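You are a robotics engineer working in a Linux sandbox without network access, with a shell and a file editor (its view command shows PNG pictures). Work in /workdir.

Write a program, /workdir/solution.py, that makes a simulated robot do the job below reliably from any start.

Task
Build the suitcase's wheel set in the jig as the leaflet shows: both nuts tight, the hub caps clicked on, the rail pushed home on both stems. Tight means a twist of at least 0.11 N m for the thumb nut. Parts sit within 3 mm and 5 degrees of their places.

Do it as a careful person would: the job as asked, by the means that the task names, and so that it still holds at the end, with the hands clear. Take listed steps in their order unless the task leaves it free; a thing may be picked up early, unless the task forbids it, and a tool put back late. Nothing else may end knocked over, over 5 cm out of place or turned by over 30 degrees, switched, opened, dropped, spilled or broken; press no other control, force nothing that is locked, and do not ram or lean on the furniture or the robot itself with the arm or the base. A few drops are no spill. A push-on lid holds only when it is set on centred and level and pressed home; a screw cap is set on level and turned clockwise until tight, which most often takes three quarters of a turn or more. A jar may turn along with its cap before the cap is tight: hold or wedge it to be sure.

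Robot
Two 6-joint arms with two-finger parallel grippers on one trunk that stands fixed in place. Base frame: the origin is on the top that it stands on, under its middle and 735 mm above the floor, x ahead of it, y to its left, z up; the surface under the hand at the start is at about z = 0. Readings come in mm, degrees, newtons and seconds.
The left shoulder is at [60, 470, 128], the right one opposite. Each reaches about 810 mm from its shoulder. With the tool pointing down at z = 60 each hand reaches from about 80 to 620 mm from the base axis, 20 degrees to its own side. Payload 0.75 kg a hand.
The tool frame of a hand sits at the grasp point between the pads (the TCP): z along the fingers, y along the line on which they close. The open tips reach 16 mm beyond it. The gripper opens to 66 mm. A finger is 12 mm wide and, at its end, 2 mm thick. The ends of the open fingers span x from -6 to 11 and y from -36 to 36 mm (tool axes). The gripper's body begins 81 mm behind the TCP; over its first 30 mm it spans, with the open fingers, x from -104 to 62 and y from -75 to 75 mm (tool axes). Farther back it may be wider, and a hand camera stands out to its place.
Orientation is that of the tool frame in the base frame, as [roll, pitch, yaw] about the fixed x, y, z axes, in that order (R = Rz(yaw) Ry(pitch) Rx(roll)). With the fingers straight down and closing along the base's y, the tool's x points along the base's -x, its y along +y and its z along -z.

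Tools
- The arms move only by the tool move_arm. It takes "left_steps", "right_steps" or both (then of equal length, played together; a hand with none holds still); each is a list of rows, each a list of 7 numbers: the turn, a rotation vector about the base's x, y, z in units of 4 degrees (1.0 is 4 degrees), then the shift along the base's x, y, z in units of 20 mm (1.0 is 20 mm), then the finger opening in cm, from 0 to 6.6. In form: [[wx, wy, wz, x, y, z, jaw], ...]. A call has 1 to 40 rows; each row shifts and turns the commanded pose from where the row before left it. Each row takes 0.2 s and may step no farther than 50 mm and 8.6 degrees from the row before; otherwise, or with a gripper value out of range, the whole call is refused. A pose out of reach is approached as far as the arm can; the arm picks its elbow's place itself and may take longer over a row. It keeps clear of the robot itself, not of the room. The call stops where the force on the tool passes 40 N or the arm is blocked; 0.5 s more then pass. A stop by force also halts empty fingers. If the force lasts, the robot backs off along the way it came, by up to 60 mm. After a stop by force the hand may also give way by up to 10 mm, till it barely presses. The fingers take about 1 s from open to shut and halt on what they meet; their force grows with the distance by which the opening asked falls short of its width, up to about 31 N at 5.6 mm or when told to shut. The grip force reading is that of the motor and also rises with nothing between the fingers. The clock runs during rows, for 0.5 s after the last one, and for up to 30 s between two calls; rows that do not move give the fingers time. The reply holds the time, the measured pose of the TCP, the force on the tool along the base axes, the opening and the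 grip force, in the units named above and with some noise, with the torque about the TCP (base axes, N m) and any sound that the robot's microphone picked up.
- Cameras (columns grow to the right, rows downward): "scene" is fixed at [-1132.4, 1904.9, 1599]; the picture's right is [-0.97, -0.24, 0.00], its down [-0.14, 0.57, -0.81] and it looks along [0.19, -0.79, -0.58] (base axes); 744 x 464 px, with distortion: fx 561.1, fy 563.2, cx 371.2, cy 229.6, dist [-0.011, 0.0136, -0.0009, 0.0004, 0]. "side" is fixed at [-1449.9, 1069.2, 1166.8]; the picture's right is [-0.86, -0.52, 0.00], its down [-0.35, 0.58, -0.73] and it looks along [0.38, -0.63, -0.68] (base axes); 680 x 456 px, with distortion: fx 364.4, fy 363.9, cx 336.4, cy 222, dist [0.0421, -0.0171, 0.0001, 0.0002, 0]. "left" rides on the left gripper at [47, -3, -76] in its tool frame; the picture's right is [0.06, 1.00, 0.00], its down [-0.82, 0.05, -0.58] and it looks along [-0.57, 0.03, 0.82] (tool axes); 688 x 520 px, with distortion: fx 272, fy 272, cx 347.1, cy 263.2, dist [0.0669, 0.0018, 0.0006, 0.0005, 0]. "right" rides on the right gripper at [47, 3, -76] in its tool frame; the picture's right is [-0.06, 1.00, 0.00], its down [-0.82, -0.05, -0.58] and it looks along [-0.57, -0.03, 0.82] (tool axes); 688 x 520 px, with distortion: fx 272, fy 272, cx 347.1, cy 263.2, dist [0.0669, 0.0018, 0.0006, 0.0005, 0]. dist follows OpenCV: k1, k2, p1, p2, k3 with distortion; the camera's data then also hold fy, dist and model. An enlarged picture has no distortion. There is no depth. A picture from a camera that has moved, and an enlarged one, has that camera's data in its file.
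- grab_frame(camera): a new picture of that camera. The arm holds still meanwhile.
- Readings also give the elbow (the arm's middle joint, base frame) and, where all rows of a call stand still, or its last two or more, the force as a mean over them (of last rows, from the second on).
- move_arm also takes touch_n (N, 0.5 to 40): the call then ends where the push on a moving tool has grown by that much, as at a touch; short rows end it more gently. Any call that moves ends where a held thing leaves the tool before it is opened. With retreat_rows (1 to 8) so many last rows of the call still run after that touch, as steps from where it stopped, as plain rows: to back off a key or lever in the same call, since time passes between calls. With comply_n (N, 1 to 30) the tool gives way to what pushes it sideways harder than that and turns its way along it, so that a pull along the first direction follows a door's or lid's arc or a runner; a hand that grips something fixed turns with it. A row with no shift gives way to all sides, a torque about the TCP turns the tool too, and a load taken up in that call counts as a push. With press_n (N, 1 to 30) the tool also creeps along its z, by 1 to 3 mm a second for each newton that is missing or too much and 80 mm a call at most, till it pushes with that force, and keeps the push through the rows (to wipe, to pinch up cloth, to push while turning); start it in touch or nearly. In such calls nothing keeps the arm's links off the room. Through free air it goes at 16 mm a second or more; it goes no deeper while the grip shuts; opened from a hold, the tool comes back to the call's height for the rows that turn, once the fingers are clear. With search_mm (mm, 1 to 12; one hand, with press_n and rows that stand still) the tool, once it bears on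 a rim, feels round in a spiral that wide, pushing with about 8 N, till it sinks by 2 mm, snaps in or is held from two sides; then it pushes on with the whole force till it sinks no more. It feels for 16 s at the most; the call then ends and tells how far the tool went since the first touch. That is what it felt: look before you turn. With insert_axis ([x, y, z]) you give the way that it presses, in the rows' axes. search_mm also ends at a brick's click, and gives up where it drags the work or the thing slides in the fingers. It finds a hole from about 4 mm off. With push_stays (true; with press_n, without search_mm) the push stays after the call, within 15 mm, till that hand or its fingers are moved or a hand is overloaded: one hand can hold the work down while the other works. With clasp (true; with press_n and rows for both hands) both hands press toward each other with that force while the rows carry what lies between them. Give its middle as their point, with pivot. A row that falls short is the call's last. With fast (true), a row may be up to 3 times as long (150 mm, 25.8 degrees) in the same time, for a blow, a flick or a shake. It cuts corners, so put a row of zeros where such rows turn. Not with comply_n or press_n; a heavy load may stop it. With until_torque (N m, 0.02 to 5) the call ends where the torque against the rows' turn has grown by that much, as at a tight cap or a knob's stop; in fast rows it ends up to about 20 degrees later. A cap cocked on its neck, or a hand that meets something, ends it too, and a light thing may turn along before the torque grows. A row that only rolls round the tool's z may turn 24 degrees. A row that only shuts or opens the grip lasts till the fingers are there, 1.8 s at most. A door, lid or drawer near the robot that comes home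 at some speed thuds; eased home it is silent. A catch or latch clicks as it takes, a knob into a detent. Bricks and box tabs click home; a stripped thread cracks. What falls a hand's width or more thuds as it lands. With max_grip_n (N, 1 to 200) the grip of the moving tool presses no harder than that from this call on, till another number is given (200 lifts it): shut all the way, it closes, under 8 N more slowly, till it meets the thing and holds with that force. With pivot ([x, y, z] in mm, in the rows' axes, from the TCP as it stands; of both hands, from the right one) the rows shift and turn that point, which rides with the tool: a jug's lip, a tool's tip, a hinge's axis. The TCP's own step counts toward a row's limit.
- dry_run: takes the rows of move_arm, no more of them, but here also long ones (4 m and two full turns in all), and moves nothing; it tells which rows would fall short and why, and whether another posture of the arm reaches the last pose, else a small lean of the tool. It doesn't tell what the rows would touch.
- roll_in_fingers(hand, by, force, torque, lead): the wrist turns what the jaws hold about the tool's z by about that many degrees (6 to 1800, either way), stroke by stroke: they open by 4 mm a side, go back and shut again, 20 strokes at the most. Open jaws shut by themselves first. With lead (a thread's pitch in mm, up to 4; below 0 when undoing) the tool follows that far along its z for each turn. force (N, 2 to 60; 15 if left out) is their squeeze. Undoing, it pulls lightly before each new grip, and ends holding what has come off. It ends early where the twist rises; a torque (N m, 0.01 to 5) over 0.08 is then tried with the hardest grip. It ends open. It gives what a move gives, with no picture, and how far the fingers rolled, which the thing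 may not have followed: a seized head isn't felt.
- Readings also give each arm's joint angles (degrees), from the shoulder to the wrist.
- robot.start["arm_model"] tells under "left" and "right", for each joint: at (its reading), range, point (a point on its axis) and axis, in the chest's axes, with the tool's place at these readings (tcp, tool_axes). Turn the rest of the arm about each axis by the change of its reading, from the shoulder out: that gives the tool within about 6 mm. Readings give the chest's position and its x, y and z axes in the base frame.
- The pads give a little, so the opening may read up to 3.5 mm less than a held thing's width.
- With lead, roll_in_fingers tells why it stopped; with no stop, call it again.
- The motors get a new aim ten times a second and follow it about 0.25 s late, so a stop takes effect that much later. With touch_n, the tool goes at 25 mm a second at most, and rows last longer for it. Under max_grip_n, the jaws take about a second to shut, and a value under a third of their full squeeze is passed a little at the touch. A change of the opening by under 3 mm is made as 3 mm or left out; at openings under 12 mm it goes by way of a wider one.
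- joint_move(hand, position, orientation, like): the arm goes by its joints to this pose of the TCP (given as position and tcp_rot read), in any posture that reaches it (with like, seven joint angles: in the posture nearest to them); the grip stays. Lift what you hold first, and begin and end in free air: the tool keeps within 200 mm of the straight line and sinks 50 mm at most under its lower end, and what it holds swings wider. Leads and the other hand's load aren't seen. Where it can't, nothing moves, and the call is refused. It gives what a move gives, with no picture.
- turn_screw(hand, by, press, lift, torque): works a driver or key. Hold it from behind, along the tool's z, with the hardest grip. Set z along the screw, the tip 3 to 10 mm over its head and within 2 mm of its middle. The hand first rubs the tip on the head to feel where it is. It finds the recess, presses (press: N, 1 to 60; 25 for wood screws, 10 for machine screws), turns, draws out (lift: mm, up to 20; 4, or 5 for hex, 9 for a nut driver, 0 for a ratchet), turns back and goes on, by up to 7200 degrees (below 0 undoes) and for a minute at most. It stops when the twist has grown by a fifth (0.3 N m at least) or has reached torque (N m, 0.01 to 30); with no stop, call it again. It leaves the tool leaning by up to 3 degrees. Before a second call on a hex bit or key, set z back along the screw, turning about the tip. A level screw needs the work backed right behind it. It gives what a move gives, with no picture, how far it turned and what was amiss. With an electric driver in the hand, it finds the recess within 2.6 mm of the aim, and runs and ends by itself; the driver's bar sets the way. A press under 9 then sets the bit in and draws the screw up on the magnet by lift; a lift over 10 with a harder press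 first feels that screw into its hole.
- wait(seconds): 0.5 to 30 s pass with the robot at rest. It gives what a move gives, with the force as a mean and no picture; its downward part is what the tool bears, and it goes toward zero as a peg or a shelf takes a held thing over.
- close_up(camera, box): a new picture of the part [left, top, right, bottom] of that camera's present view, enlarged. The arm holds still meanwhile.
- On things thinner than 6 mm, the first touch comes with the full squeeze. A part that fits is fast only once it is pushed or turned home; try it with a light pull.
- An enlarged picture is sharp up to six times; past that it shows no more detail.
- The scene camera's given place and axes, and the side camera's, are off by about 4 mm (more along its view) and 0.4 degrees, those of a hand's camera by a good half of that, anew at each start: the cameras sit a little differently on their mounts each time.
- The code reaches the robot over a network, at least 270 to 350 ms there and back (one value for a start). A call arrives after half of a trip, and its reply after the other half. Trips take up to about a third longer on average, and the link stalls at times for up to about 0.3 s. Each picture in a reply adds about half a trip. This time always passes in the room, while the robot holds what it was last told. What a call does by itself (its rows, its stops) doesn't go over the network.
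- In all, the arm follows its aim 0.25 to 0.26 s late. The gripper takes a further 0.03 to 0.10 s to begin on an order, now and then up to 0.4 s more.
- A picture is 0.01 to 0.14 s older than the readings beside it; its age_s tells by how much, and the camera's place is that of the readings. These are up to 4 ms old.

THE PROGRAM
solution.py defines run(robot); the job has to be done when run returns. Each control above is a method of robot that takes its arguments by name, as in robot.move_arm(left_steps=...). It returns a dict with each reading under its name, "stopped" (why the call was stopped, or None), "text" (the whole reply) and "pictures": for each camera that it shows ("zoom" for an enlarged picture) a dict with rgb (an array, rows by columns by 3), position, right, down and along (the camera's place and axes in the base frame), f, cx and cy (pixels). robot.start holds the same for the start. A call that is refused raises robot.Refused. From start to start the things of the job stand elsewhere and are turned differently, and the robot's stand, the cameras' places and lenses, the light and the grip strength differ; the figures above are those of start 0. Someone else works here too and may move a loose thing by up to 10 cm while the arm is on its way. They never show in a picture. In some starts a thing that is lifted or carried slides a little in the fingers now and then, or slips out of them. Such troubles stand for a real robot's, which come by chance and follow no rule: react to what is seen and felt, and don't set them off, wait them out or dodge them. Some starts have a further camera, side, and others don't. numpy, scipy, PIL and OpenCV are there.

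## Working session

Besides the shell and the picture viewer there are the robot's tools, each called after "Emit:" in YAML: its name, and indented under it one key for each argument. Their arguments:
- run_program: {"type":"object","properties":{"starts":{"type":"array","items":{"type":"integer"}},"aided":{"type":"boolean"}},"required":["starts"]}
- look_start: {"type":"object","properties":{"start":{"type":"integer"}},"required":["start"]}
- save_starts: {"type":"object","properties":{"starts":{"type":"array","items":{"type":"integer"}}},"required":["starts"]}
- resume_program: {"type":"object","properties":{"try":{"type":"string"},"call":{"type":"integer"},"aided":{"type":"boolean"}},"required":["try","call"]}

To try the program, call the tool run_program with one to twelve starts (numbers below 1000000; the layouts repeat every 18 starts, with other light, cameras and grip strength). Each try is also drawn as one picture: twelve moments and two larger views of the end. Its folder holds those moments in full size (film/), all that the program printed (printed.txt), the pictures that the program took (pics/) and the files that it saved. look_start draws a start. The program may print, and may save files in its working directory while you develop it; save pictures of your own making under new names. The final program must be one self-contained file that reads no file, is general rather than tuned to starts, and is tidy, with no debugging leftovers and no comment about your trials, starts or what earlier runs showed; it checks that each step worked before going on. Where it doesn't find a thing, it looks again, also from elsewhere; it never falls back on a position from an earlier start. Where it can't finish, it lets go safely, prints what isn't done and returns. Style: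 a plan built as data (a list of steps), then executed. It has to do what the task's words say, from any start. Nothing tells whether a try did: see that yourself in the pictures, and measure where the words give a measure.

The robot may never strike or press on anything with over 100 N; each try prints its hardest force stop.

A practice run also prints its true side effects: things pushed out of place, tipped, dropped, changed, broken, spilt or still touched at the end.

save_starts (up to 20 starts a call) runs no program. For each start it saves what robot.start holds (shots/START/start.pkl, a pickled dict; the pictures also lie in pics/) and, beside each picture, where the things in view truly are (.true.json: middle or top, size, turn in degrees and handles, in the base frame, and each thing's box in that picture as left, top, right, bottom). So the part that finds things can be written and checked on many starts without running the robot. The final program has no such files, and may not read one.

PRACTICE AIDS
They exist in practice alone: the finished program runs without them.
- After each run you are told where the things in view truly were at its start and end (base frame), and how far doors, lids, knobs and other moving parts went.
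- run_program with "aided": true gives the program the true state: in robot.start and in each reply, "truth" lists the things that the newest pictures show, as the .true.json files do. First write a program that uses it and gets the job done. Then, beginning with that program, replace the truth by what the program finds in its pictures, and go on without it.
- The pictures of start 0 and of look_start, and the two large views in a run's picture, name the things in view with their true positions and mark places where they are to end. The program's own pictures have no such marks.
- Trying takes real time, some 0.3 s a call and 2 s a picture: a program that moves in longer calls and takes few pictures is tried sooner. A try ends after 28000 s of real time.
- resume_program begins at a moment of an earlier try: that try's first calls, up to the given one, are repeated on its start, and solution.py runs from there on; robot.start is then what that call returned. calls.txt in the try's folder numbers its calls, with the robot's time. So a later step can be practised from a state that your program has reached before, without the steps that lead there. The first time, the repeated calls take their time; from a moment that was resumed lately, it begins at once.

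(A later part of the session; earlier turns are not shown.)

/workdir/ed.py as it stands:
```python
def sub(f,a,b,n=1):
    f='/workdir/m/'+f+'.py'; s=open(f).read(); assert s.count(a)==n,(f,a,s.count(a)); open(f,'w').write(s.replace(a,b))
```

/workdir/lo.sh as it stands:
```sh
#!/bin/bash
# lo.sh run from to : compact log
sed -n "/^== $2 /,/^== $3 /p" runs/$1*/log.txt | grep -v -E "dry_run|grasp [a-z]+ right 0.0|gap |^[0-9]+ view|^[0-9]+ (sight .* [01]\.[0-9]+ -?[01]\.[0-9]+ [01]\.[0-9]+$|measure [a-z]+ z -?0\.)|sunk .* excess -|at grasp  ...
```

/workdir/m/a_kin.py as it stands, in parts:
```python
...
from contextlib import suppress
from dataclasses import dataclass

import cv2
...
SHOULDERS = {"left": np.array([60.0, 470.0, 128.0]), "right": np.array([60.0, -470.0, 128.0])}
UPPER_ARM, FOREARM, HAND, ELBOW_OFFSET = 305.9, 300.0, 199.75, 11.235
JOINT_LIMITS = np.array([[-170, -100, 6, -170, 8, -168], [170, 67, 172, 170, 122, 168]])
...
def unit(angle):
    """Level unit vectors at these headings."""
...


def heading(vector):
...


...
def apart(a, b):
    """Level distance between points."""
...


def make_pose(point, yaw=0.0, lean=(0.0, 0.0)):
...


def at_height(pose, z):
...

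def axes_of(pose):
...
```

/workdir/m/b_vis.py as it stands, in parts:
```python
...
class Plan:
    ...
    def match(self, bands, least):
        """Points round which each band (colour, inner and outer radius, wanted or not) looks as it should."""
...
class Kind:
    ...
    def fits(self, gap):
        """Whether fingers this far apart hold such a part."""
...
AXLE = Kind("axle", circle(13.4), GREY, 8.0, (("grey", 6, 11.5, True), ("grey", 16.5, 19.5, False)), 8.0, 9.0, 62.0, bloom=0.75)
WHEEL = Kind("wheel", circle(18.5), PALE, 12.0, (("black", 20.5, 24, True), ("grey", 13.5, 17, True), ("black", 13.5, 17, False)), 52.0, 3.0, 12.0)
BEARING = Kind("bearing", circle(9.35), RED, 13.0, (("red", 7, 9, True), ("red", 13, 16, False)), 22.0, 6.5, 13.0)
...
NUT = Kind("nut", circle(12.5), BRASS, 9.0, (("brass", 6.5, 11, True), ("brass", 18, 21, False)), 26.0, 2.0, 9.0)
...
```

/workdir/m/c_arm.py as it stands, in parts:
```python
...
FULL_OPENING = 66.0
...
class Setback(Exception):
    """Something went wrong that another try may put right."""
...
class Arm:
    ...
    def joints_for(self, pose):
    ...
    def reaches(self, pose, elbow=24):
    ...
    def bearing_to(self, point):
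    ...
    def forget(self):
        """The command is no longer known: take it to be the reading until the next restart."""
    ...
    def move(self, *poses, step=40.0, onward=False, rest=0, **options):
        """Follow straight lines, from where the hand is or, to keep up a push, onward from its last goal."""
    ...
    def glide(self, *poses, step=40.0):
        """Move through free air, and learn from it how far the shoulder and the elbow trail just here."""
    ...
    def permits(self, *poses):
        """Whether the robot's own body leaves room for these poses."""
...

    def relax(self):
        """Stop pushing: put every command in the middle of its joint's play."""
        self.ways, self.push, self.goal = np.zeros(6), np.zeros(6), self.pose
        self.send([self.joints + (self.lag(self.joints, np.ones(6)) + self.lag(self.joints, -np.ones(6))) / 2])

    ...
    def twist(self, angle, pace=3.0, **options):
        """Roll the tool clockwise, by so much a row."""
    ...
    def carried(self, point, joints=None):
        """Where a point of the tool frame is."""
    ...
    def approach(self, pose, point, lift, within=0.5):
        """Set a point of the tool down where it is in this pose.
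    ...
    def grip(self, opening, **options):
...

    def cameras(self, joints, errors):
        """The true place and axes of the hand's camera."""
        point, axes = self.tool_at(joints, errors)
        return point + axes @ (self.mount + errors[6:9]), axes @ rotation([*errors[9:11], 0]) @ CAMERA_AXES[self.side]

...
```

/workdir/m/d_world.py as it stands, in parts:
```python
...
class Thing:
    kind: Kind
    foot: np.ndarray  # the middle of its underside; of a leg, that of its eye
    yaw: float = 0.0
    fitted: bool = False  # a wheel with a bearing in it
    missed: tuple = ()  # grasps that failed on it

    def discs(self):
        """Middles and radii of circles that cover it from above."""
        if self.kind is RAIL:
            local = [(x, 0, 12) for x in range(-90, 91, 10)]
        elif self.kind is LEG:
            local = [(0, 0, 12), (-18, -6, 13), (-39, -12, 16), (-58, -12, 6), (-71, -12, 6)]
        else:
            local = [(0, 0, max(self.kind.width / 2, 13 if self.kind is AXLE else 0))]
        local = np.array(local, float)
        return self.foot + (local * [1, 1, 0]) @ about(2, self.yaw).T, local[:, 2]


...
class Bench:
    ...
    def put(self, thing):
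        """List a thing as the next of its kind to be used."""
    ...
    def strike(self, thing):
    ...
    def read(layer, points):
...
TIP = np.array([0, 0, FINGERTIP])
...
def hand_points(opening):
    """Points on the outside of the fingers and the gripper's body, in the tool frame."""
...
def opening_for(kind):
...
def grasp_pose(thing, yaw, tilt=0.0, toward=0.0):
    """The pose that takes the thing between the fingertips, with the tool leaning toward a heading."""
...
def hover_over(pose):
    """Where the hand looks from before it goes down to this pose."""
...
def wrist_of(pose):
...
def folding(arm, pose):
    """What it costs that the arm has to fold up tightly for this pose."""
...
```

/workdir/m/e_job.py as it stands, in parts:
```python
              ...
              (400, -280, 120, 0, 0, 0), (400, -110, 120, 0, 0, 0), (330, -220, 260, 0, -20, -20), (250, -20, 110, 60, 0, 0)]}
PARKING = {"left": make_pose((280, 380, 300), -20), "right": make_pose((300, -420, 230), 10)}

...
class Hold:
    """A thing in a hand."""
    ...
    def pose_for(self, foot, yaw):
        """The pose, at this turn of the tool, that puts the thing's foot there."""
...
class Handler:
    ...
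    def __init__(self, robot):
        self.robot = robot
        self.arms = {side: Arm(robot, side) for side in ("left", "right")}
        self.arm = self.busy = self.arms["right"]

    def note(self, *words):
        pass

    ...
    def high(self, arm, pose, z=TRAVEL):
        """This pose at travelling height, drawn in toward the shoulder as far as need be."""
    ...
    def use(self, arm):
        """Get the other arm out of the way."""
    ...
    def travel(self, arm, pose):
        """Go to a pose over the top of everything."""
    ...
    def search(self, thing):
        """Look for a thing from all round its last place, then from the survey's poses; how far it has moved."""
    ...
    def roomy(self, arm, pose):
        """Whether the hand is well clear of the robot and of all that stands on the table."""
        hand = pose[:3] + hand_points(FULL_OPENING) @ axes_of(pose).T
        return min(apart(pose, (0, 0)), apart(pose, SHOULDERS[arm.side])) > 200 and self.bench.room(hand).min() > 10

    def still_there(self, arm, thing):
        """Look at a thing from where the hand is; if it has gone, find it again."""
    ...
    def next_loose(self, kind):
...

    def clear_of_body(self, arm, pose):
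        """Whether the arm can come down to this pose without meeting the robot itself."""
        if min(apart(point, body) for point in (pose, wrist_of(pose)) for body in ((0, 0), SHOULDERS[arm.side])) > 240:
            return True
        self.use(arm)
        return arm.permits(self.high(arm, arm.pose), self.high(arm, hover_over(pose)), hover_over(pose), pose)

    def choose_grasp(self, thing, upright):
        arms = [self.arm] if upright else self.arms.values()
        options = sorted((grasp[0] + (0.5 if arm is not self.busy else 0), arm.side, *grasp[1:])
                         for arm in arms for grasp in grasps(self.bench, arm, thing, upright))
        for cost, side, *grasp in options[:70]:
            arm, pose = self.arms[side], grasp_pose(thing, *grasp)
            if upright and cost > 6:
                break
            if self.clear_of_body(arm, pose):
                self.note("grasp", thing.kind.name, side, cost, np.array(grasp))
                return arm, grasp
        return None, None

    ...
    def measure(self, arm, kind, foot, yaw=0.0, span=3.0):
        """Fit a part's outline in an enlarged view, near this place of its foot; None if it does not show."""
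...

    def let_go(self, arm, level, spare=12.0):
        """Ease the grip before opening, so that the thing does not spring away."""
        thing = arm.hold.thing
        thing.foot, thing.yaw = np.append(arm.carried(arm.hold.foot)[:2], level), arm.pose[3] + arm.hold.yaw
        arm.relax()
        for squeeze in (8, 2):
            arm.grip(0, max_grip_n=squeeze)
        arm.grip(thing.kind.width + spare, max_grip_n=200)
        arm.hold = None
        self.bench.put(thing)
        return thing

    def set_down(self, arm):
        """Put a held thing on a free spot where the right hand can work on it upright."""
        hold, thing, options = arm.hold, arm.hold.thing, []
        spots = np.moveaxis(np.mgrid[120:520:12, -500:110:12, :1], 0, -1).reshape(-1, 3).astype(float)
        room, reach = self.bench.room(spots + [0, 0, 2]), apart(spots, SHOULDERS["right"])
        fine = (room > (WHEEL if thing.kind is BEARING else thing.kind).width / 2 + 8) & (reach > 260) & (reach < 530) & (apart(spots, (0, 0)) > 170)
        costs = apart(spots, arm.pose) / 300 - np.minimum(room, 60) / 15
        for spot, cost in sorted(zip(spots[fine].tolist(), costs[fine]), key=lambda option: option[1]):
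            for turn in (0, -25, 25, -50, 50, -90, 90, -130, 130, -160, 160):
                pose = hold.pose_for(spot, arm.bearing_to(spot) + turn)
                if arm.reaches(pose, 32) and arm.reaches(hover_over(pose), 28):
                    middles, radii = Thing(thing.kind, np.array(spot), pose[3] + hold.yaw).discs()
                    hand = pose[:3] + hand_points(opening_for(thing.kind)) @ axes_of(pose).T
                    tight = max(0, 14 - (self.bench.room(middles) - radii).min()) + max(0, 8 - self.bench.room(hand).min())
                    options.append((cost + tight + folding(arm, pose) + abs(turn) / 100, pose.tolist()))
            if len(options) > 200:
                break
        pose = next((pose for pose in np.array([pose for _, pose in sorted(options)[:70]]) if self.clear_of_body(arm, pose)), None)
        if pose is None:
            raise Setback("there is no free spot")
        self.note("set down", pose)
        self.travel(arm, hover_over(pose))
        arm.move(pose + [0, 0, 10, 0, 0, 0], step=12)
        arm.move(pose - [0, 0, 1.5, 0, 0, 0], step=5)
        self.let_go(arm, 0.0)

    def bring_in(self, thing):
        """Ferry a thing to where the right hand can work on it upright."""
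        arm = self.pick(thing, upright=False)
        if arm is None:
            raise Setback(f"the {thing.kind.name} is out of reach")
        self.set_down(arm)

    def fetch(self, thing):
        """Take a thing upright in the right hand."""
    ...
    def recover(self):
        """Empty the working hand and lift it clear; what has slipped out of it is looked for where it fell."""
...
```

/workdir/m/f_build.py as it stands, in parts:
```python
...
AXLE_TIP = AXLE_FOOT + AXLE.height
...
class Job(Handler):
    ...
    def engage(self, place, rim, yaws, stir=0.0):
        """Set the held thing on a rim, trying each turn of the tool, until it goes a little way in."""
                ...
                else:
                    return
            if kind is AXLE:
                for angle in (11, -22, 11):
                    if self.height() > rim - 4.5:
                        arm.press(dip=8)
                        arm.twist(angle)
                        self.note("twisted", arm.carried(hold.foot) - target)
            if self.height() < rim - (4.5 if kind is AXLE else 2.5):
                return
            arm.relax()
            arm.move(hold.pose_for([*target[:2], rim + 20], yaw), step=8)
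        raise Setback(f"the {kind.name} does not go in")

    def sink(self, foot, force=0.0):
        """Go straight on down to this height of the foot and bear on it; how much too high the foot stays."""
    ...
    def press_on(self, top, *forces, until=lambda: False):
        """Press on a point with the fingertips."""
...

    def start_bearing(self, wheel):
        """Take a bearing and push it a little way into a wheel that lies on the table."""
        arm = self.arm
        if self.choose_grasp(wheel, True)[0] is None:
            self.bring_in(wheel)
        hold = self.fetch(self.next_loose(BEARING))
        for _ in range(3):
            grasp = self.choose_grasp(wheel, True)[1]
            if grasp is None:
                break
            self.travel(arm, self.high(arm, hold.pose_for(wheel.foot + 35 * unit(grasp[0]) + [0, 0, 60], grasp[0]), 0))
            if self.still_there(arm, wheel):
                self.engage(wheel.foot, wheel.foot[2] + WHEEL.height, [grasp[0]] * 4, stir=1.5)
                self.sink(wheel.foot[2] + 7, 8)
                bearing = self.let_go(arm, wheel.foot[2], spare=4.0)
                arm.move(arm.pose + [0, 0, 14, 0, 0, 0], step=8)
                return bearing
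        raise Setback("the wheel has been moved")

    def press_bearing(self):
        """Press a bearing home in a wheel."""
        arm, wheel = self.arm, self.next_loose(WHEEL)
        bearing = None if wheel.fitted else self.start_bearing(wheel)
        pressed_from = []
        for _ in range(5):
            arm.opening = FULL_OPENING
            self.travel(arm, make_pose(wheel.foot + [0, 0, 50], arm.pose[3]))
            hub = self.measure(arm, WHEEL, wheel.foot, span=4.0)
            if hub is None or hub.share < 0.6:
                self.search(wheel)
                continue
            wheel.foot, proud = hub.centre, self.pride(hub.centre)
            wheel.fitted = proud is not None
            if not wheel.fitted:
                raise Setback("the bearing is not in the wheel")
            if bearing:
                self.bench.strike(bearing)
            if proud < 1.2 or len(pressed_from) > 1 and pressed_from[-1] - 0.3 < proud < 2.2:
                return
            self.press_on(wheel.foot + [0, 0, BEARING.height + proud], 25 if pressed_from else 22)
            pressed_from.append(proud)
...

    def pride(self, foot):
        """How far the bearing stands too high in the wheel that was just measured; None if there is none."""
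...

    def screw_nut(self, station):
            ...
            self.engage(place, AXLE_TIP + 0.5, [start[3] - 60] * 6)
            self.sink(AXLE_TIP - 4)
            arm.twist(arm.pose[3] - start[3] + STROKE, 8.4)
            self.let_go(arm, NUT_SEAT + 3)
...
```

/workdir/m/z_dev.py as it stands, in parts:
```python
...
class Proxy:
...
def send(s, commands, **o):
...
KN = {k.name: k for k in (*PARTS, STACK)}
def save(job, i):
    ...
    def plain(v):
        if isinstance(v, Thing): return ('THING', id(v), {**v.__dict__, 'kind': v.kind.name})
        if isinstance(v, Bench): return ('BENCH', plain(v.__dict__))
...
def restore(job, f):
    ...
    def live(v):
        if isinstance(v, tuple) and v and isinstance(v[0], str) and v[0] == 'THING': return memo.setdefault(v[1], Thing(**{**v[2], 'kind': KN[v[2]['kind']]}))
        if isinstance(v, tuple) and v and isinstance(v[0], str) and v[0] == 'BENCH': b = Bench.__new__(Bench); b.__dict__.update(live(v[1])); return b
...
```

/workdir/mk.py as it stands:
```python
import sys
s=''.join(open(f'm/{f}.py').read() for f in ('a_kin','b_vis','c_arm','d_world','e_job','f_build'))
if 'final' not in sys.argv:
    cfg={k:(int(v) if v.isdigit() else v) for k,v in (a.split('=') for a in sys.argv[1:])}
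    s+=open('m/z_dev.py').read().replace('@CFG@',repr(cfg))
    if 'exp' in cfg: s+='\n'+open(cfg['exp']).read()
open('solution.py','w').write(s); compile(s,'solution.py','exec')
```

View /workdir/v/a.png

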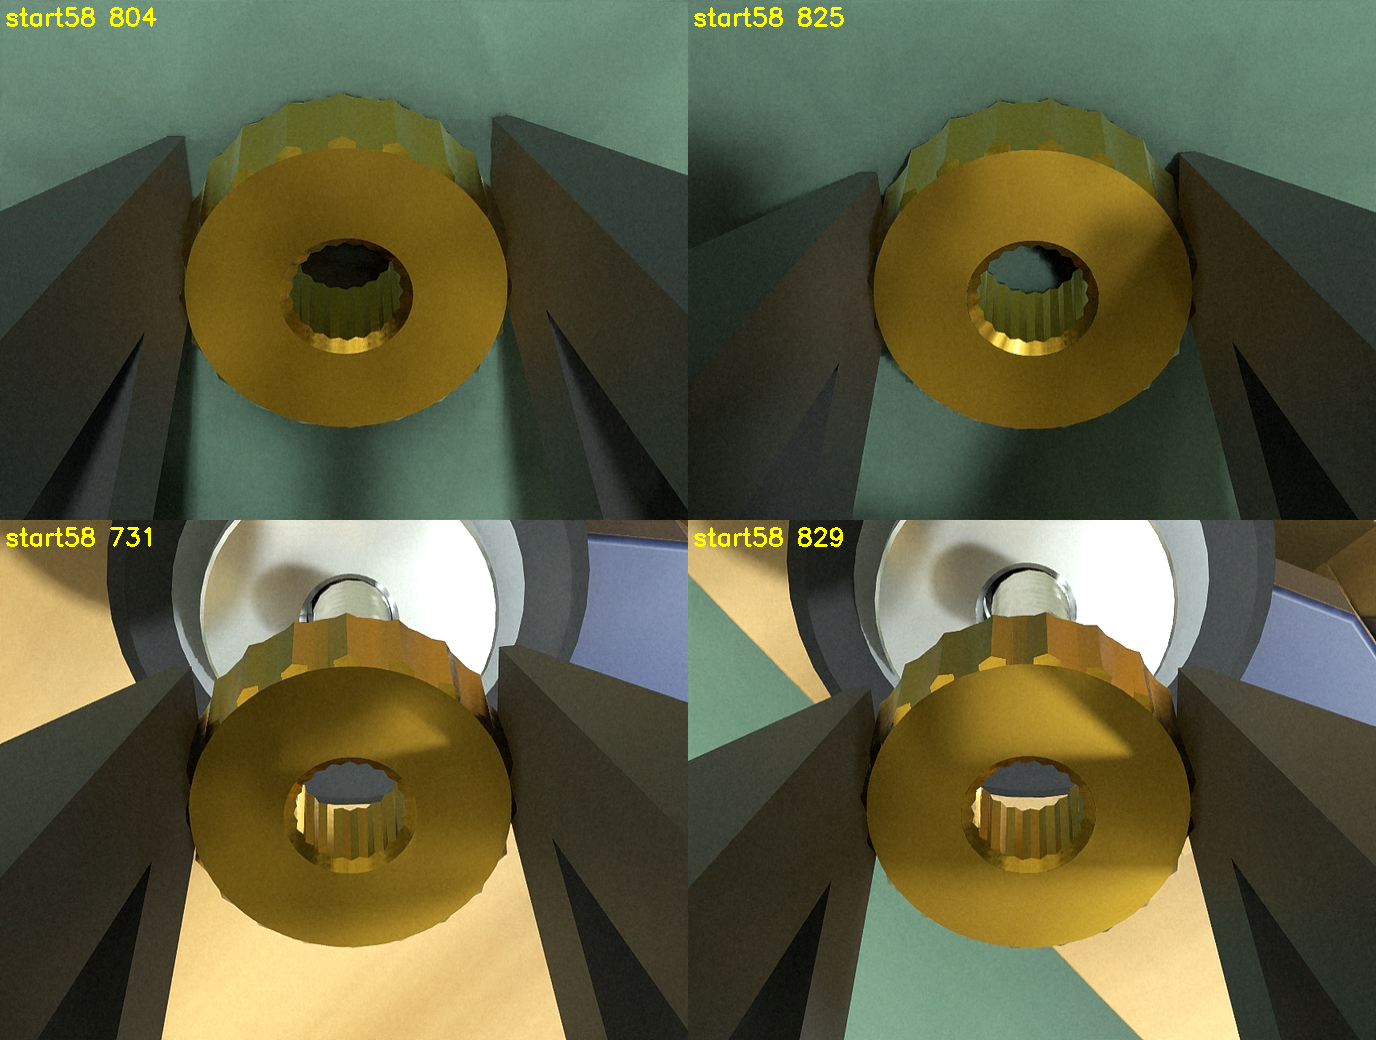

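```bash
cd /workdir && grep -h "screwed" runs/0[34]*/log.txt | awk '{print $NF}' | tr -d ']' | tr '\n' ' '; echo; cat > t9.py <<'EOF'
import re,glob,collections
for f in sorted(glob.glob('runs/04[45]_start*/log.txt')):
    t=open(f).read(); out=[]
    for sec in re.split(r'\n== ',t):
        if re.match(r'\d+ thumb nut',sec):
            d=re.findall(r'(?:dipped|screwed) \[.*?(\S+)\s*\]',sec); s=re.findall(r'sunk 70.00 excess (\S+)',sec)
            out.append(f"{d} {s} strokes {len(re.findall(' stroke ',sec))} creep {re.findall(r'creep .*?(\S+ \S+ \S+) ?]',sec)[-1:]}")
    print(f[14:16],*out)
EOF
python t9.py | tr -d "'" | cut -c1-200; grep -h "TILTED" runs/04[45]*/log.txt | grep t1[0-9][0-9] | grep -v axle | awk '{print $3}' | cut -c1-6 | sort | uniq -c
```

```text
1.04  -2.53 -7.27 -3.88 -4.02 -1.54 
44 [-1.72, -1.9] [2.00] strokes 7 creep [[0.13 0.24 0.19] [-2.45] [1.45] strokes 7 creep [0.23 0.18 0.23]
45 [-3.46] [0.43] strokes 7 creep [0.2 0.17 0.21] [-2.88] [0.83] strokes 7 creep [0.18 0.21 0.25]
46 [-2.79] [1.01] strokes 7 creep [[0.09 0.27 0.21] [-2.76] [1.03] strokes 7 creep [[0.07 0.23 0.26]
47 [-2.22] [1.68] strokes 7 creep [0.18 0.16 0.21] [-3.06] [0.74] strokes 7 creep [0.13 0.2 0.23]
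48 [-3.11] [0.89] strokes 7 creep [0.12 0.29 0.24] [-3.05] [0.93] strokes 9 creep [0.19 0.22 0.17]
49 [-3.73] [0.02] strokes 7 creep [0.17 0.21 0.16] [-3.46] [0.40] strokes 8 creep [0.16 0.22 0.2]
50 [-3.04] [0.85] strokes 7 creep [0.19 0.22 0.19] [-3.65] [0.35] strokes 7 creep [[0.15 0.19 0.21]
51 [-2.85] [1.17] strokes 8 creep [[0.15 0.23 0.26] [-2.88] [0.53] strokes 7 creep [0.18 0.22 0.22]
52 [-1.76, -2.53] [1.47] strokes 7 creep [0.19 0.22 0.17] [-3.69] [0.23] strokes 7 creep [0.18 0.2 0.16]
53 [-2.93] [1.07] strokes 7 creep [[0.14 0.21 0.2] [-3.24] [0.74] strokes 8 creep [0.17 0.23 0.21]
54 [-3.29] [0.37] strokes 7 creep [[0.19 0.25 0.21] [-5.67, -6.41] [-1.98, -2.79] strokes 10 creep []
55 [-3.24] [0.67] strokes 7 creep [0.14 0.21 0.23] [-3.33] [0.67] strokes 7 creep [0.17 0.18 0.26]
56
57
58 [-3.02] [0.80] strokes 7 creep [[0.11 0.25 0.25] [-1.17, -7.27] [-3.56] strokes 70 creep []
59 [-3.15] [0.58] strokes 7 creep [[0.06 0.2 0.28] [-3.08] [0.92] strokes 7 creep [0.18 0.17 0.23]
60 [-3.] [0.99] strokes 7 creep [0.21 0.18 0.24] [-3.03] [0.65] strokes 7 creep [0.16 0.2 0.22]
61 [-2.77] [1.23] strokes 7 creep [0.2 0.22 0.25] [-2.77] [1.13] strokes 7 creep [[0.18 0.17 0.21]
62 [-2.91] [1.09] strokes 7 creep [0.21 0.2 0.22] [-2.91] [1.09] strokes 7 creep [[0.15 0.2 0.22]
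63 [0.1, -3.88] [-0.17] strokes 7 creep [0.16 0.18 0.23] [-2.98] [0.88] strokes 7 creep [0.11 0.21 0.24]
65 [-3.75] [0.25] strokes 7 creep [0.19 0.15 0.24] [-3.11] [0.79] strokes 7 creep [[0.13 0.21 0.23]
66 [-3.06] [0.94] strokes 7 creep [0.15 0.23 0.23] [-0.35, -4.02] [-0.02] strokes 7 creep [0.16 0.2 0.2]
67 [-3.34] [0.47] strokes 7 creep [0.15 0.17 0.26] [-3.87] [0.03] strokes 7 creep [0.19 0.2 0.23]
68 [-0.75, -1.54] [1.75] strokes 8 creep [0.22 0.22 0.2] [-3.72] [-0.03] strokes 7 creep [0.17 0.16 0.21]
      1 nut[16
      1 nut[37
```

```bash
cd /workdir && cat > t10.py <<'EOF'
import re,glob,numpy as np
R=[]
for f in sorted(glob.glob('runs/04[45]_start*/log.txt')):
    g0=None
    for l in open(f):
        m=re.match(r'(\d+) measure bearing z (\S+) \(\[(.*?)\] (\S+) (\S+) (\S+) (\S+)\)',l)
        if re.match(r'\d+ gap',l): g0='n'
        if m and g0=='n': g0=float(m[5]); 
        elif m and g0 is not None: g=float(m[5]); off=np.hypot(*np.array(m[3].split(),float)[:2])
        m=re.match(r'\d+ (dipped|stirred|borne) \[.*?(\S+)\s*\]',l)
        if m: last=(m[1],float(m[2]))
        m=re.match(r'\d+ sunk 7.00 excess (\S+)',l)
        if m: R.append((round(g-g0,2),float(m[1]),round(off,1),*last))
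R.sort(); print(len(R)); print(*R[:16],sep='\n'); a=np.array([r[:3] for r in R[16:]]); print(np.percentile(a,[2,25,50,75,98],axis=0))
print(sorted(r[4] for r in R[16:])[::6])
EOF
python t10.py
```

```text
90
(-0.4, 1.1, np.float64(1.0), 'dipped', -2.52)
(-0.36, 0.84, np.float64(1.3), 'stirred', -2.52)
(-0.32, 0.99, np.float64(0.1), 'borne', -2.19)
(-0.18, -0.79, np.float64(0.6), 'stirred', -3.76)
(-0.14, 1.64, np.float64(1.1), 'stirred', -2.27)
(-0.13, 1.52, np.float64(0.3), 'stirred', -2.71)
(-0.11, 0.49, np.float64(0.5), 'stirred', -2.41)
(-0.11, 1.56, np.float64(0.5), 'stirred', -2.38)
(-0.09, 0.35, np.float64(0.5), 'borne', -3.24)
(-0.09, 0.55, np.float64(0.6), 'stirred', -2.16)
(-0.08, 1.2, np.float64(0.4), 'stirred', -2.92)
(-0.07, 0.37, np.float64(0.1), 'stirred', -3.84)
(-0.07, 0.94, np.float64(0.3), 'stirred', -3.48)
(-0.06, 0.33, np.float64(0.5), 'stirred', -2.4)
(-0.06, 0.6, np.float64(0.7), 'stirred', -3.05)
(-0.06, 0.85, np.float64(0.6), 'stirred', -3.31)
[[-0.05   -0.7278  0.046 ]
 [-0.03    0.1     0.2   ]
 [-0.01    0.475   0.3   ]
 [ 0.01    0.7575  0.4   ]
 [ 0.0354  2.1666  0.7   ]]
[-4.08, -3.6, -3.48, -3.29, -3.09, -2.99, -2.72, -2.61, -2.42, -2.24, -2.16, -2.11, -2.03]
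```

```bash
cd /workdir && cat > t10.py <<'EOF'
import re,glob,numpy as np
for f in sorted(glob.glob('runs/04[45]_start*/log.txt')+glob.glob('runs/035_start*/log.txt')):
    seq=[]; out=[]
    for l in open(f):
        m=re.match(r'\d+ (engaged|dipped|stirred|borne) \[.*?(\S+)\s*\]',l)
        if m:
            if m[1]=='engaged': seq=[]
            seq.append(m[2])
            if m[1]=='borne': out.append('/'.join(seq))
    if out: print(f[5:8],f[14:16],*out)
EOF
python t10.py | cut -c1-200
```

```text
035 23 -0.21/-1.32/-1.93/-3.33
035 31 1.05/-1.28/-1.97/-3.55
035 32 1.11/-0.9/-1.22/-3.42
035 33 1.36/-0.66/-1.06/-3.07 1.83/1.75/0.54/-0.66 1.94/-0.78/-1.38/-1.68 -0.19/-1.59/-1.8/-1.9
035 37 1.18/-1.14/-1.82/-3.52
044 44 -0.38/-0.88/-1.29/-3.2
044 45 -0.86/-1.58/-1.76/-3.89 0.64/-1.39/-1.63/-2.11
044 46 1.49/1.39/-0.68/-1.38 0.09/-1.6/-1.99/-2.19
044 48 0.94/-1.21/-1.82/-3.59
044 49 -0.5/-1.22/-2./-2.97
044 50 -0.95/-0.95/-1.36/-3.26
044 53 -1.5/-1.48/-1.8/-3.69 -0.12/-1.19/-1.87/-3.57
044 55 0.23/-0.89/-1.34/-3.01
045 56 0.97/0.87/-1.25/-1.35 0.61/-1.5/-1.59/-1.69 -0.26/-1.67/-1.88/-1.98 0.47/-1.75/-1.85/-1.95
045 58 0.58/-1.34/-1.88/-3.48
045 59 1.37/-1.26/-1.85/-3.57
045 61 0.81/-1.49/-1.82/-3.51
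045 63 -0.58/-1.48/-1.69/-3.58
045 65 1.15/-1.15/-1.96/-3.06 -0.84/-0.94/-1.34/-3.66
045 68 0.84/-1.05/-1.45/-3.24
```

```bash
cd /workdir && cat > p4.py <<'EOF'
from ed import sub
import re
s=open('m/f_build.py').read()
a=s.index('    def start_bearing'); b=s.index('    def pride')
s=s[:a]+'''    def start_bearing(self, wheel):
        """Take a bearing and push it a little way into a wheel that lies on the table."""
        arm = self.arm
        if self.choose_grasp(wheel, True)[0] is None:
            self.bring_in(wheel)
        hold = self.fetch(self.next_loose(BEARING))
        for _ in range(3):
            grasp = self.choose_grasp(wheel, True)[1]
            if grasp is None:
                break
            self.travel(arm, self.high(arm, hold.pose_for(wheel.foot + 35 * unit(grasp[0]) + [0, 0, 60], grasp[0]), 0))
            if self.still_there(arm, wheel):
                wheel.bearing, rim = hold.thing, wheel.foot[2] + WHEEL.height
                self.engage(wheel.foot, rim, [grasp[0]] * 4, stir=1.5)
                self.sink(rim - 5, 8)
                self.let_go(arm, rim, spare=4.0)
                return arm.move(arm.pose + [0, 0, 14, 0, 0, 0], step=8)
        raise Setback("the wheel has been moved")

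    def press_bearing(self):
        """Press a bearing home in a wheel."""
        arm, wheel, pressed_from = self.arm, self.next_loose(WHEEL), []
        for _ in range(6):
            if wheel.bearing is None:
                self.start_bearing(wheel)
            arm.opening = FULL_OPENING
            self.travel(arm, make_pose(wheel.foot + [0, 0, 50], arm.pose[3]))
            hub = self.measure(arm, WHEEL, wheel.foot, span=4.0)
            if hub is None or hub.share < 0.6:
                self.search(wheel)
                continue
            wheel.foot, proud = hub.centre, self.pride(hub.centre)
            if proud is None:
                wheel.bearing = None
                continue
            self.bench.strike(wheel.bearing)
            if proud < 1.2 or len(pressed_from) > 1 and pressed_from[-1] - 0.3 < proud < 2.2:
                return
            self.press_on(wheel.foot + [0, 0, BEARING.height + proud], 25 if pressed_from else 22)
            pressed_from.append(proud)
        self.bring_in(wheel)
        raise Setback("the bearing does not go home")

'''+s[b:]
open('m/f_build.py','w').write(s)
sub('d_world', '    fitted: bool = False  # a wheel with a bearing in it\n', '    bearing: "Thing" = None  # of a wheel, the bearing that was put in it\n')
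sub('f_build', "if self.height() < rim - (4.5 if kind is AXLE else 2.5):", "if self.height() < rim - {AXLE: 4.5, BEARING: 1.5}.get(kind, 2.5):")
sub('z_dev', "{**v.__dict__, 'kind': v.kind.name}", "{**plain(v.__dict__), 'kind': v.kind.name}")
sub('z_dev', "Thing(**{**v[2], 'kind': KN[v[2]['kind']]})", "Thing(**{**{k: x for k, x in live(v[2]).items() if k != 'fitted'}, 'kind': KN[v[2]['kind']]})")

# near the trunk
sub('e_job', '''    def clear_of_body(self, arm, pose):
        """Whether the arm can come down to this pose without meeting the robot itself."""
        if min(apart(point, body) for point in (pose, wrist_of(pose)) for body in ((0, 0), SHOULDERS[arm.side])) > 240:
            return True
        self.use(arm)
''', '''    def clear_of_body(self, arm, pose, margin=12.0):
        """Whether the arm can come down to this pose without meeting the robot itself."""
        if min(apart(point, body) for point in (pose, wrist_of(pose)) for body in (TRUNK, SHOULDERS[arm.side])) > 240:
            return True
        if apart(pose, TRUNK) < 200:
            pose = pose - make_pose(margin * unit(heading(pose)))
        self.use(arm)
''')
sub('e_job', '''        for cost, side, *grasp in options[:70]:
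            arm, pose = self.arms[side], grasp_pose(thing, *grasp)
            if upright and cost > 6:
                break
            if self.clear_of_body(arm, pose):
                self.note("grasp", thing.kind.name, side, cost, np.array(grasp))
                return arm, grasp
''', '''        for margin in (12.0,) if upright else (12.0, 0.0):
            for cost, side, *grasp in options[:70]:
                if not (upright and cost > 6) and self.clear_of_body(self.arms[side], grasp_pose(thing, *grasp), margin):
                    self.note("grasp", thing.kind.name, side, cost, np.array(grasp))
                    return self.arms[side], grasp
''')
sub('e_job', "apart(pose, (0, 0))", "apart(pose, TRUNK)")
sub('e_job', "apart(spots, (0, 0))", "apart(spots, TRUNK)")
sub('a_kin', "UPPER_ARM, FOREARM,", "TRUNK = np.zeros(3)\nUPPER_ARM, FOREARM,")
sub('e_job', '''        arm = self.busy
        if arm.hold:
''', '''        arm = self.busy
        arm.back_off()
        if arm.hold:
''')
sub('c_arm', '''    def relax(self):''', '''    def back_off(self):
        """If the robot's own body has held the arm up, move a little away from it."""
        if "would meet" in self.reply.get("text", ""):
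            poses = (self.pose + make_pose(20 * unit(heading(self.pose) + turn) + [0, 0, 15]) for turn in (0, 45, -45, 90, -90))
            self.send([self.joints_for(next((pose for pose in poses if self.permits(pose)), self.pose))])
            self.forget()

    def relax(self):''')

# turning a nut over
s=open('m/e_job.py').read()
a=s.index('    def let_go'); b=s.index('    def bring_in')
s=s[:a]+'''    def let_go(self, arm, level, spare=12.0):
        thing = arm.hold.thing
        thing.foot, thing.yaw = np.append(arm.carried(arm.hold.foot)[:2], level), arm.pose[3] + arm.hold.yaw
        arm.release(thing.kind.width + spare)
        arm.hold = None
        self.bench.put(thing)
        return thing

    def set_down(self, arm, pitches=()):
        """Put a held thing on a free spot where the right hand can work on it upright, and at these leans too."""
        hold, thing, options = arm.hold, arm.hold.thing, []
        spots = np.moveaxis(np.mgrid[120:520:12, -500:110:12, :1], 0, -1).reshape(-1, 3).astype(float)
        room, reach = self.bench.room(spots + [0, 0, 2]), apart(spots, SHOULDERS["right"])
        fine = (room > (WHEEL if thing.kind is BEARING else thing.kind).width / 2 + 8) & (reach > 260) & (reach < 530) & (apart(spots, TRUNK) > 170)
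        costs = apart(spots, arm.pose) / 300 - np.minimum(room, 60) / 15
        for spot, cost in sorted(zip(spots[fine].tolist(), costs[fine]), key=lambda option: option[1]):
            for turn in (0, -25, 25, -50, 50, -90, 90, -130, 130, -160, 160):
                poses = [replace(hold, pitch=pitch).pose_for(spot, arm.bearing_to(spot) + turn) for pitch in (hold.pitch, *pitches)]
                if all(arm.reaches(pose, 32) and arm.reaches(hover_over(pose), 28) for pose in poses):
                    middles, radii = Thing(thing.kind, np.array(spot), poses[0][3] + hold.yaw).discs()
                    hand = np.vstack([pose[:3] + hand_points(opening_for(thing.kind)) @ axes_of(pose).T for pose in poses])
                    tight = max(0, 14 - (self.bench.room(middles) - radii).min()) + max(0, 8 - self.bench.room(hand).min())
                    options.append((cost + tight + max(folding(arm, pose) for pose in poses) + abs(turn) / 100, poses))
            if len(options) > (1000 if pitches else 200):
                break
        options.sort(key=lambda option: option[0])
        pose = next((poses[0] for _, poses in options[:70] if all(self.clear_of_body(arm, pose) for pose in poses)), None)
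        if pose is None:
            raise Setback("there is no free spot")
        self.note("set down", pose, options[0][0])
        self.travel(arm, hover_over(pose))
        arm.move(pose + [0, 0, 10, 0, 0, 0], step=12)
        arm.move(pose - [0, 0, 1.5, 0, 0, 0], step=5)
        return self.let_go(arm, 0.0)

    def turn_over(self, arm):
        """Turn a held disc upside down in two quarter turns, standing it on its rim in between."""
        thing, pitch = self.set_down(arm, QUARTER_TURN), 0.0
        kind, yaw = thing.kind, arm.pose[3]
        for start, end, corner in ((kind.height / 2, kind.width / 2, -3), (kind.width / 2, kind.height / 2, 3)):
            pivot = TIP + [corner, 0, -1.5]
            for height, lean in zip((start, end), QUARTER_TURN):
                swing = [Hold(thing, pivot, 0, p).pose_for(at_height(thing.foot, 22), yaw) for p in np.linspace(pitch, lean, 10)]
                arm.glide(*swing)
                arm.approach(swing[-1] + [0, 0, height - 22, 0, 0, 0], pivot, 5)
                pitch = lean
                self.note("quarter", arm.carried(pivot) - at_height(thing.foot, height))
                if lean > 0:
                    arm.release(kind.width + 12)
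                elif not kind.fits(arm.grip(0)):
                    raise Setback(f"the {kind.name} is not in the fingers")

'''+s[b:]
open('m/e_job.py','w').write(s)
sub('e_job', '''PARKING = {''', '''QUARTER_TURN = (-40.0, 50.0)  # the leans between which the gripper's body clears the table
PARKING = {''')
sub('a_kin', "import dataclass\n", "import dataclass, replace\n")
sub('c_arm', '''    def cameras(self''', '''    def release(self, opening):
        """Ease the grip before opening, so that nothing springs away."""
        self.relax()
        for squeeze in (8, 2):
            self.grip(0, max_grip_n=squeeze)
        self.grip(opening, max_grip_n=200)

    def cameras(self''')
sub('f_build', '''            self.sink(AXLE_TIP - 4)
''', '''            if self.sink(AXLE_TIP - 4, 5) < -3:  # an upturned nut finds no thread and slides right down
                arm.twist(-200, 8.4)
                arm.relax()
                arm.move(arm.pose + [0, 0, 30, 0, 0, 0], step=8)
                self.turn_over(arm)
                raise Setback("the nut was upside down")
''')
EOF
python p4.py && cat > x/e57.py <<'EOF'
_restore = restore
def restore(job, f):
    r = _restore(job, f); a = job.arm; a.forget(); a.opening = 38.0
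    a.reply = {**a.reply, 'text': 'would meet'}; a.read(job.robot.wait(seconds=0.5)); a.forget(); a.reply = {**a.reply, 'text': 'would meet'}
    for t in job.bench.things:
        if t.kind is WHEEL and apart(t.foot, (268, 106)) < 15: t.foot[:2] = (242, 34); job.bench.put(t); break
    job.recover(); return r
EOF
sed -n 1,3p ed.py >/dev/null; python mk.py resume=runs/045_start57/state9.pkl.gz last=11 exp=x/e57.py; grep -n "^== 9" runs/045_start57/log.txt; grep -n "^== 16" runs/045_start58/log.txt;  grep -n "^== 3" runs/045_start56/log.txt
```

```text
202:== 9 upper bearing 1 (call 432, t 735, cpu 48)
358:== 16 thumb nut 2 (call 794, t 1455, cpu 52)
59:== 3 lower bearing 1 (call 187, t 376, cpu 45)
```

Emit:
resume_program:
  try: "045_start57"
  call: 492
  aided: true

```text
start 57: the program ran to its end; ended at 1026 s after 232 calls; force stops 0; side effects: none; picture: runs/046_start57/film.png
truly, at the start (base frame, mm): wheel axle middle [485.0, -297.0, 31.0], turned 120.0 degrees; wheel bearing middle [57.0, -63.0, 7.0], turned 64.0 degrees; suitcase wheel middle [358.0, 9.0, 6.0], turned -4.0 degrees; wheel bearing middle [498.0, -209.0, 7.0], turned -138.0 degrees; suitcase wheel middle [536.0, 167.0, 6.0], turned 93.0 degrees; castor leg middle [375.0, 81.0, 7.0], turned -80.0 degrees; wheel washer middle [405.0, -389.0, 20.0], turned -90.0 degrees; wheel axle middle [304.0, -465.0, 31.0], turned 78.0 degrees; wheel bearing middle [187.0, -170.0, 7.0], turned -170.0 degrees; suitcase wheel middle [268.0, 106.0, 6.0], turned 145.0 degrees; wheel bearing middle [395.0, -319.0, 7.0], turned -46.0 degrees; suitcase wheel middle [122.0, 72.0, 6.0], turned -100.0 degrees; castor leg middle [488.0, 86.0, 7.0], turned 65.0 degrees; wheel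 washer middle [405.0, -451.0, 20.0], turned -90.0 degrees; castor rail middle [130.0, -114.0, 22.0], turned 90.0 degrees; thumb nut middle [523.0, -494.0, 5.0], turned 64.0 degrees
truly, at the end (base frame, mm): wheel axle middle [375.0, -94.0, 43.0], turned 90.0 degrees; wheel bearing middle [374.0, -244.0, 53.0], turned -40.0 degrees; suitcase wheel middle [375.0, -94.0, 26.0], turned -63.0 degrees; wheel bearing middle [498.0, -209.0, 7.0], turned -138.0 degrees; suitcase wheel middle [536.0, 167.0, 6.0], turned 93.0 degrees; castor leg middle [342.0, -251.0, 40.0], turned -91.0 degrees; wheel washer middle [405.0, -389.0, 20.0], turned -90.0 degrees; wheel axle middle [375.0, -244.0, 43.0], turned 91.0 degrees; wheel bearing middle [374.0, -244.0, 27.0], turned 122.0 degrees; suitcase wheel middle [374.0, -244.0, 52.0], turned 74.0 degrees; wheel bearing middle [375.0, -94.0, 27.0], turned -134.0 degrees; suitcase wheel middle [375.0, -244.0, 26.0], turned 176.0 degrees; castor leg middle [343.0, -100.0, 40.0], turned -90.0 degrees; wheel washer middle [405.0, -451.0, 20.0], turned -90.0 degrees; castor rail middle [130.0, -114.0, 22.0], turned 90.0 degrees; thumb nut middle [523.0, -494.0, 5.0], turned 64.0 degrees
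DONE
```

```bash
cd /workdir; head -3 runs/046_start57/moves.txt | cut -c1-110; ./lo.sh 046_start57 9 10 150 | head -20; cat > x/e58.py <<'EOF'
_restore = restore
def restore(job, f):
    r = _restore(job, f); a = job.arm; a.forget(); a.opening = 66.0
    nut = job.next_loose(NUT); nut.foot[:2] = (163, -156)
    job.recover(); return r
EOF
python mk.py resume=runs/045_start58/state16.pkl.gz exp=x/e58.py
```

```text
right 435 91.828 19.015 103.404 -0.212 54.814 158.072 90.347 17.163 106.016 -0.182 55.664 156.553 89.986 15.08
right 436 90.347 17.163 106.016 -0.182 55.664 156.553 90.238 17.04 106.141 -0.23 55.754 156.571 90.347 17.163 
right 437 90.238 17.04 106.141 -0.23 55.754 156.571 90.274 7.923 92.844 -0.308 75.935 156.38 90.347 6.921 93.2
== 9 upper bearing 1 (call 438, t 799, cpu 1)
558 grasp bearing right 1.09 [100.94 27. 100.94]
567 at grasp [-0.52 2. -0.26 1.5 -0.14 -0.13]
570 set down [ 191.08 -143.44 22.81 68.2 24.43 -9.77] -3.34
  #571 move_arm: heard: thud
  #571 move_arm: stopped in row 9 (right hand): the held thing left the tool; the commanded pose is now the measured one
571 SETBACK the right arm stopped short: stopped in row 9 (right hand): the held thing left the tool; the commanded pose is now the measured one
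577 sight bearing [ 43.88 -91.41] 20.72 -0.05 1.00
591 sight wheel [240.37 30.97] 3.44 0.16 1.00
594 measure bearing z 33.39 ([-0.34 -0.37] -0.18 1.00 33.49)
597 engaged [-0.38 -1.3 -0.11]
598 dipped [-0.22 -0.51 -1.21]
599 stirred [ 0.46 -0.35 -2.41]
601 sunk 7.00 excess 0.76 off [ 0.33 -0.34 0.29 0.04 -0.33] [ 1. 3. 14.]
    truth bearing[243,33,14]z[8.0,21.0]t1 wheel[243,33,6]z[0.0,12.0]t0
608 pride [ 0. -0. 8.06] -0.15 1.00 40.42
618 pressed 22 [ 1.13 0.79 -8.77 -0.29 0.08 0.07] [-1. -2. 31.]
    truth bearing[244,34,7]z[0.0,13.0]t0 wheel[244,34,6]z[0.0,12.0]t0
622 pride [ 0.18 -0.08 -0.34] -0.74 1.00 43.07
== 10 upper wheel 1 (call 623, t 966, cpu 2)
```

Emit:
resume_program:
  try: "045_start58"
  call: 807
  aided: true

```text
start 58: the program ran to its end; ended at 1767 s after 169 calls; force stops 0; side effects: wheel nut0 is still touched; picture: runs/047_start58/film.png
truly, at the start (base frame, mm): wheel axle middle [268.0, -382.0, 31.0], turned -85.0 degrees; wheel bearing middle [379.0, 113.0, 7.0], turned 12.0 degrees; suitcase wheel middle [451.0, -120.0, 6.0], turned -79.0 degrees; wheel bearing middle [514.0, 128.0, 7.0], turned 179.0 degrees; suitcase wheel middle [268.0, 152.0, 6.0], turned -154.0 degrees; castor leg middle [402.0, 12.0, 7.0], turned 40.0 degrees; wheel washer middle [370.0, -427.0, 20.0], turned -91.0 degrees; wheel axle middle [431.0, -408.0, 31.0], turned -146.0 degrees; wheel bearing middle [119.0, -163.0, 7.0], turned -85.0 degrees; suitcase wheel middle [162.0, -29.0, 6.0], turned -7.0 degrees; wheel bearing middle [457.0, -264.0, 7.0], turned -43.0 degrees; suitcase wheel middle [246.0, -3.0, 6.0], turned -94.0 degrees; castor leg middle [400.0, 163.0, 7.0], turned 93.0 degrees; wheel washer middle [368.0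, -489.0, 20.0], turned -91.0 degrees; castor rail middle [218.0, -203.0, 22.0], turned -91.0 degrees; thumb nut middle [172.0, -125.0, 5.0], turned -159.0 degrees
truly, at the end (base frame, mm): wheel axle middle [375.0, -244.0, 43.0], turned -95.0 degrees; wheel bearing middle [375.0, -244.0, 53.0], turned -77.0 degrees; suitcase wheel middle [375.0, -244.0, 52.0], turned -102.0 degrees; wheel bearing middle [375.0, -95.0, 53.0], turned 94.0 degrees; suitcase wheel middle [375.0, -94.0, 52.0], turned 148.0 degrees; castor leg middle [343.0, -251.0, 40.0], turned -90.0 degrees; wheel washer middle [374.0, -95.0, 61.0], turned 3.0 degrees; wheel axle middle [375.0, -95.0, 43.0], turned -149.0 degrees; wheel bearing middle [375.0, -244.0, 27.0], turned -171.0 degrees; suitcase wheel middle [376.0, -244.0, 26.0], turned -90.0 degrees; wheel bearing middle [375.0, -95.0, 27.0], turned -69.0 degrees; suitcase wheel middle [375.0, -94.0, 26.0], turned -158.0 degrees; castor leg middle [342.0, -101.0, 40.0], turned -90.0 degrees; wheel washer middle [375.0, -244.0, 61.0], turned 170.0 degrees; castor rail middle [218.0, -203.0, 22.0], turned -91.0 degrees; thumb nut middle [375.0, -95.0, 68.0], turned -71.0 degrees
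FAILED 16 thumb nut 2 Impasse(Setback('the right arm stopped short: out of reach'))
```

```bash
cd /workdir; ./lo.sh 047_start58 16 17 190 | grep -v " stroke " | head -50
```

```text
== 16 thumb nut 2 (call 796, t 1479, cpu 1)
  TILTED 799 nut[162,-157,5]z[0.0,9.0]t180
799 sight nut [ 165.37 -155.4] 2.44 -0.18 1.00
  TILTED 807 nut[376,-97,100]z[95.0,105.0]t179
807 measure nut z 96.24 ([ 0.23 -0.19] -0.36 0.71 23.11)
809 engaged [-0.38 -0.26 -1.87]
810 dipped [-1.28 -0.92 -6.33]
  #813 move_arm: right hand out of reach, approached as far as the arm can: row 10 (row 10: joint 6 at its end (1 is at the shoulder); short by 1.0 mm and 6.0 degrees)
813 SETBACK the right arm stopped short: out of reach
814 set down [263.97 15.66 16.13 67.23 0.01 -0. ] -3.48
  TILTED 835 nut[262,12,5]z[0.0,9.0]t180
  TILTED 838 nut[375,-95,99]z[94.0,103.0]t180
838 measure nut z 94.45 ([-0.16 -0.05] -0.32 0.73 22.78)
841 engaged [-0.47 0.81 -0.49]
842 dipped [-1.18 -0.29 -6.26]
  #845 move_arm: right hand out of reach, approached as far as the arm can: row 10 (row 10: joint 6 at its end (1 is at the shoulder); short by 2.0 mm and 6.0 degrees)
845 SETBACK the right arm stopped short: out of reach
846 set down [263.6 14.81 16.71 67.23 0.15 -0.06] -3.48
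  TILTED 868 nut[261,16,5]z[0.0,9.0]t180
  TILTED 871 nut[376,-94,98]z[94.0,103.0]t180
871 measure nut z 93.91 ([ 0.16 -0.29] 0.00 -0.30 0.75 21.20)
874 engaged [-0.84 0.49 0.74]
875 dipped [-1.86 -0.14 -3.91]
  #878 move_arm: right hand out of reach, approached as far as the arm can: row 10 (row 10: joint 6 at its end (1 is at the shoulder); short by 2.0 mm and 6.0 degrees)
878 SETBACK the right arm stopped short: out of reach
879 set down [264.29 16.49 17.35 67.23 0.59 -0.25] -3.48
  TILTED 893 nut[262,16,5]z[0.0,9.0]t180
893 sight nut [263.94 18.44] 2.43 -0.15 1.00
  TILTED 901 nut[263,16,5]z[0.0,9.0]t180
  TILTED 904 nut[376,-94,99]z[94.0,103.0]t180
904 measure nut z 94.78 ([ 0.32 -0.2] 0.00 -0.33 0.79 23.68)
908 engaged [-0.05 -0.41 -0.95]
909 dipped [-0.32 -0.73 -5.59]
  #912 move_arm: right hand out of reach, approached as far as the arm can: row 10 (row 10: joint 6 at its end (1 is at the shoulder); short by 1.0 mm and 6.0 degrees)
912 SETBACK the right arm stopped short: out of reach
913 set down [264.03 15.86 17.82 67.23 0.14 -0.06] -3.48
  TILTED 936 nut[261,16,5]z[0.0,9.0]t180
  #937 move_arm: stopped in row 6 (right hand): the held thing left the tool; the commanded pose is now the measured one
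937 SETBACK the right arm stopped short: stopped in row 6 (right hand): the held thing left the tool; the commanded pose is now the measured one
  TILTED 943 nut[278,5,5]z[0.0,9.0]t180
943 sight nut [280.31 7.2] 19.59 -0.15 1.00
  TILTED 951 nut[277,6,5]z[0.0,9.0]t180
  TILTED 955 nut[377,-94,99]z[94.0,104.0]t180
955 measure nut z 94.56 ([-0.14 -0.08] 0.00 -0.30 0.73 20.87)
959 engaged [-0.3 -0.43 0.99]
960 dipped [-0.8 -1.3 -4.47]
  #963 move_arm: right hand out of reach, approached as far as the arm can: row 10 (row 10: joint 6 at its end (1 is at the shoulder); short by 2.0 mm and 6.0 degrees)
963 SETBACK the right arm stopped short: out of reach
FAILED Traceback (most recent call last):
  File "solution.py", line 1710, in run
```

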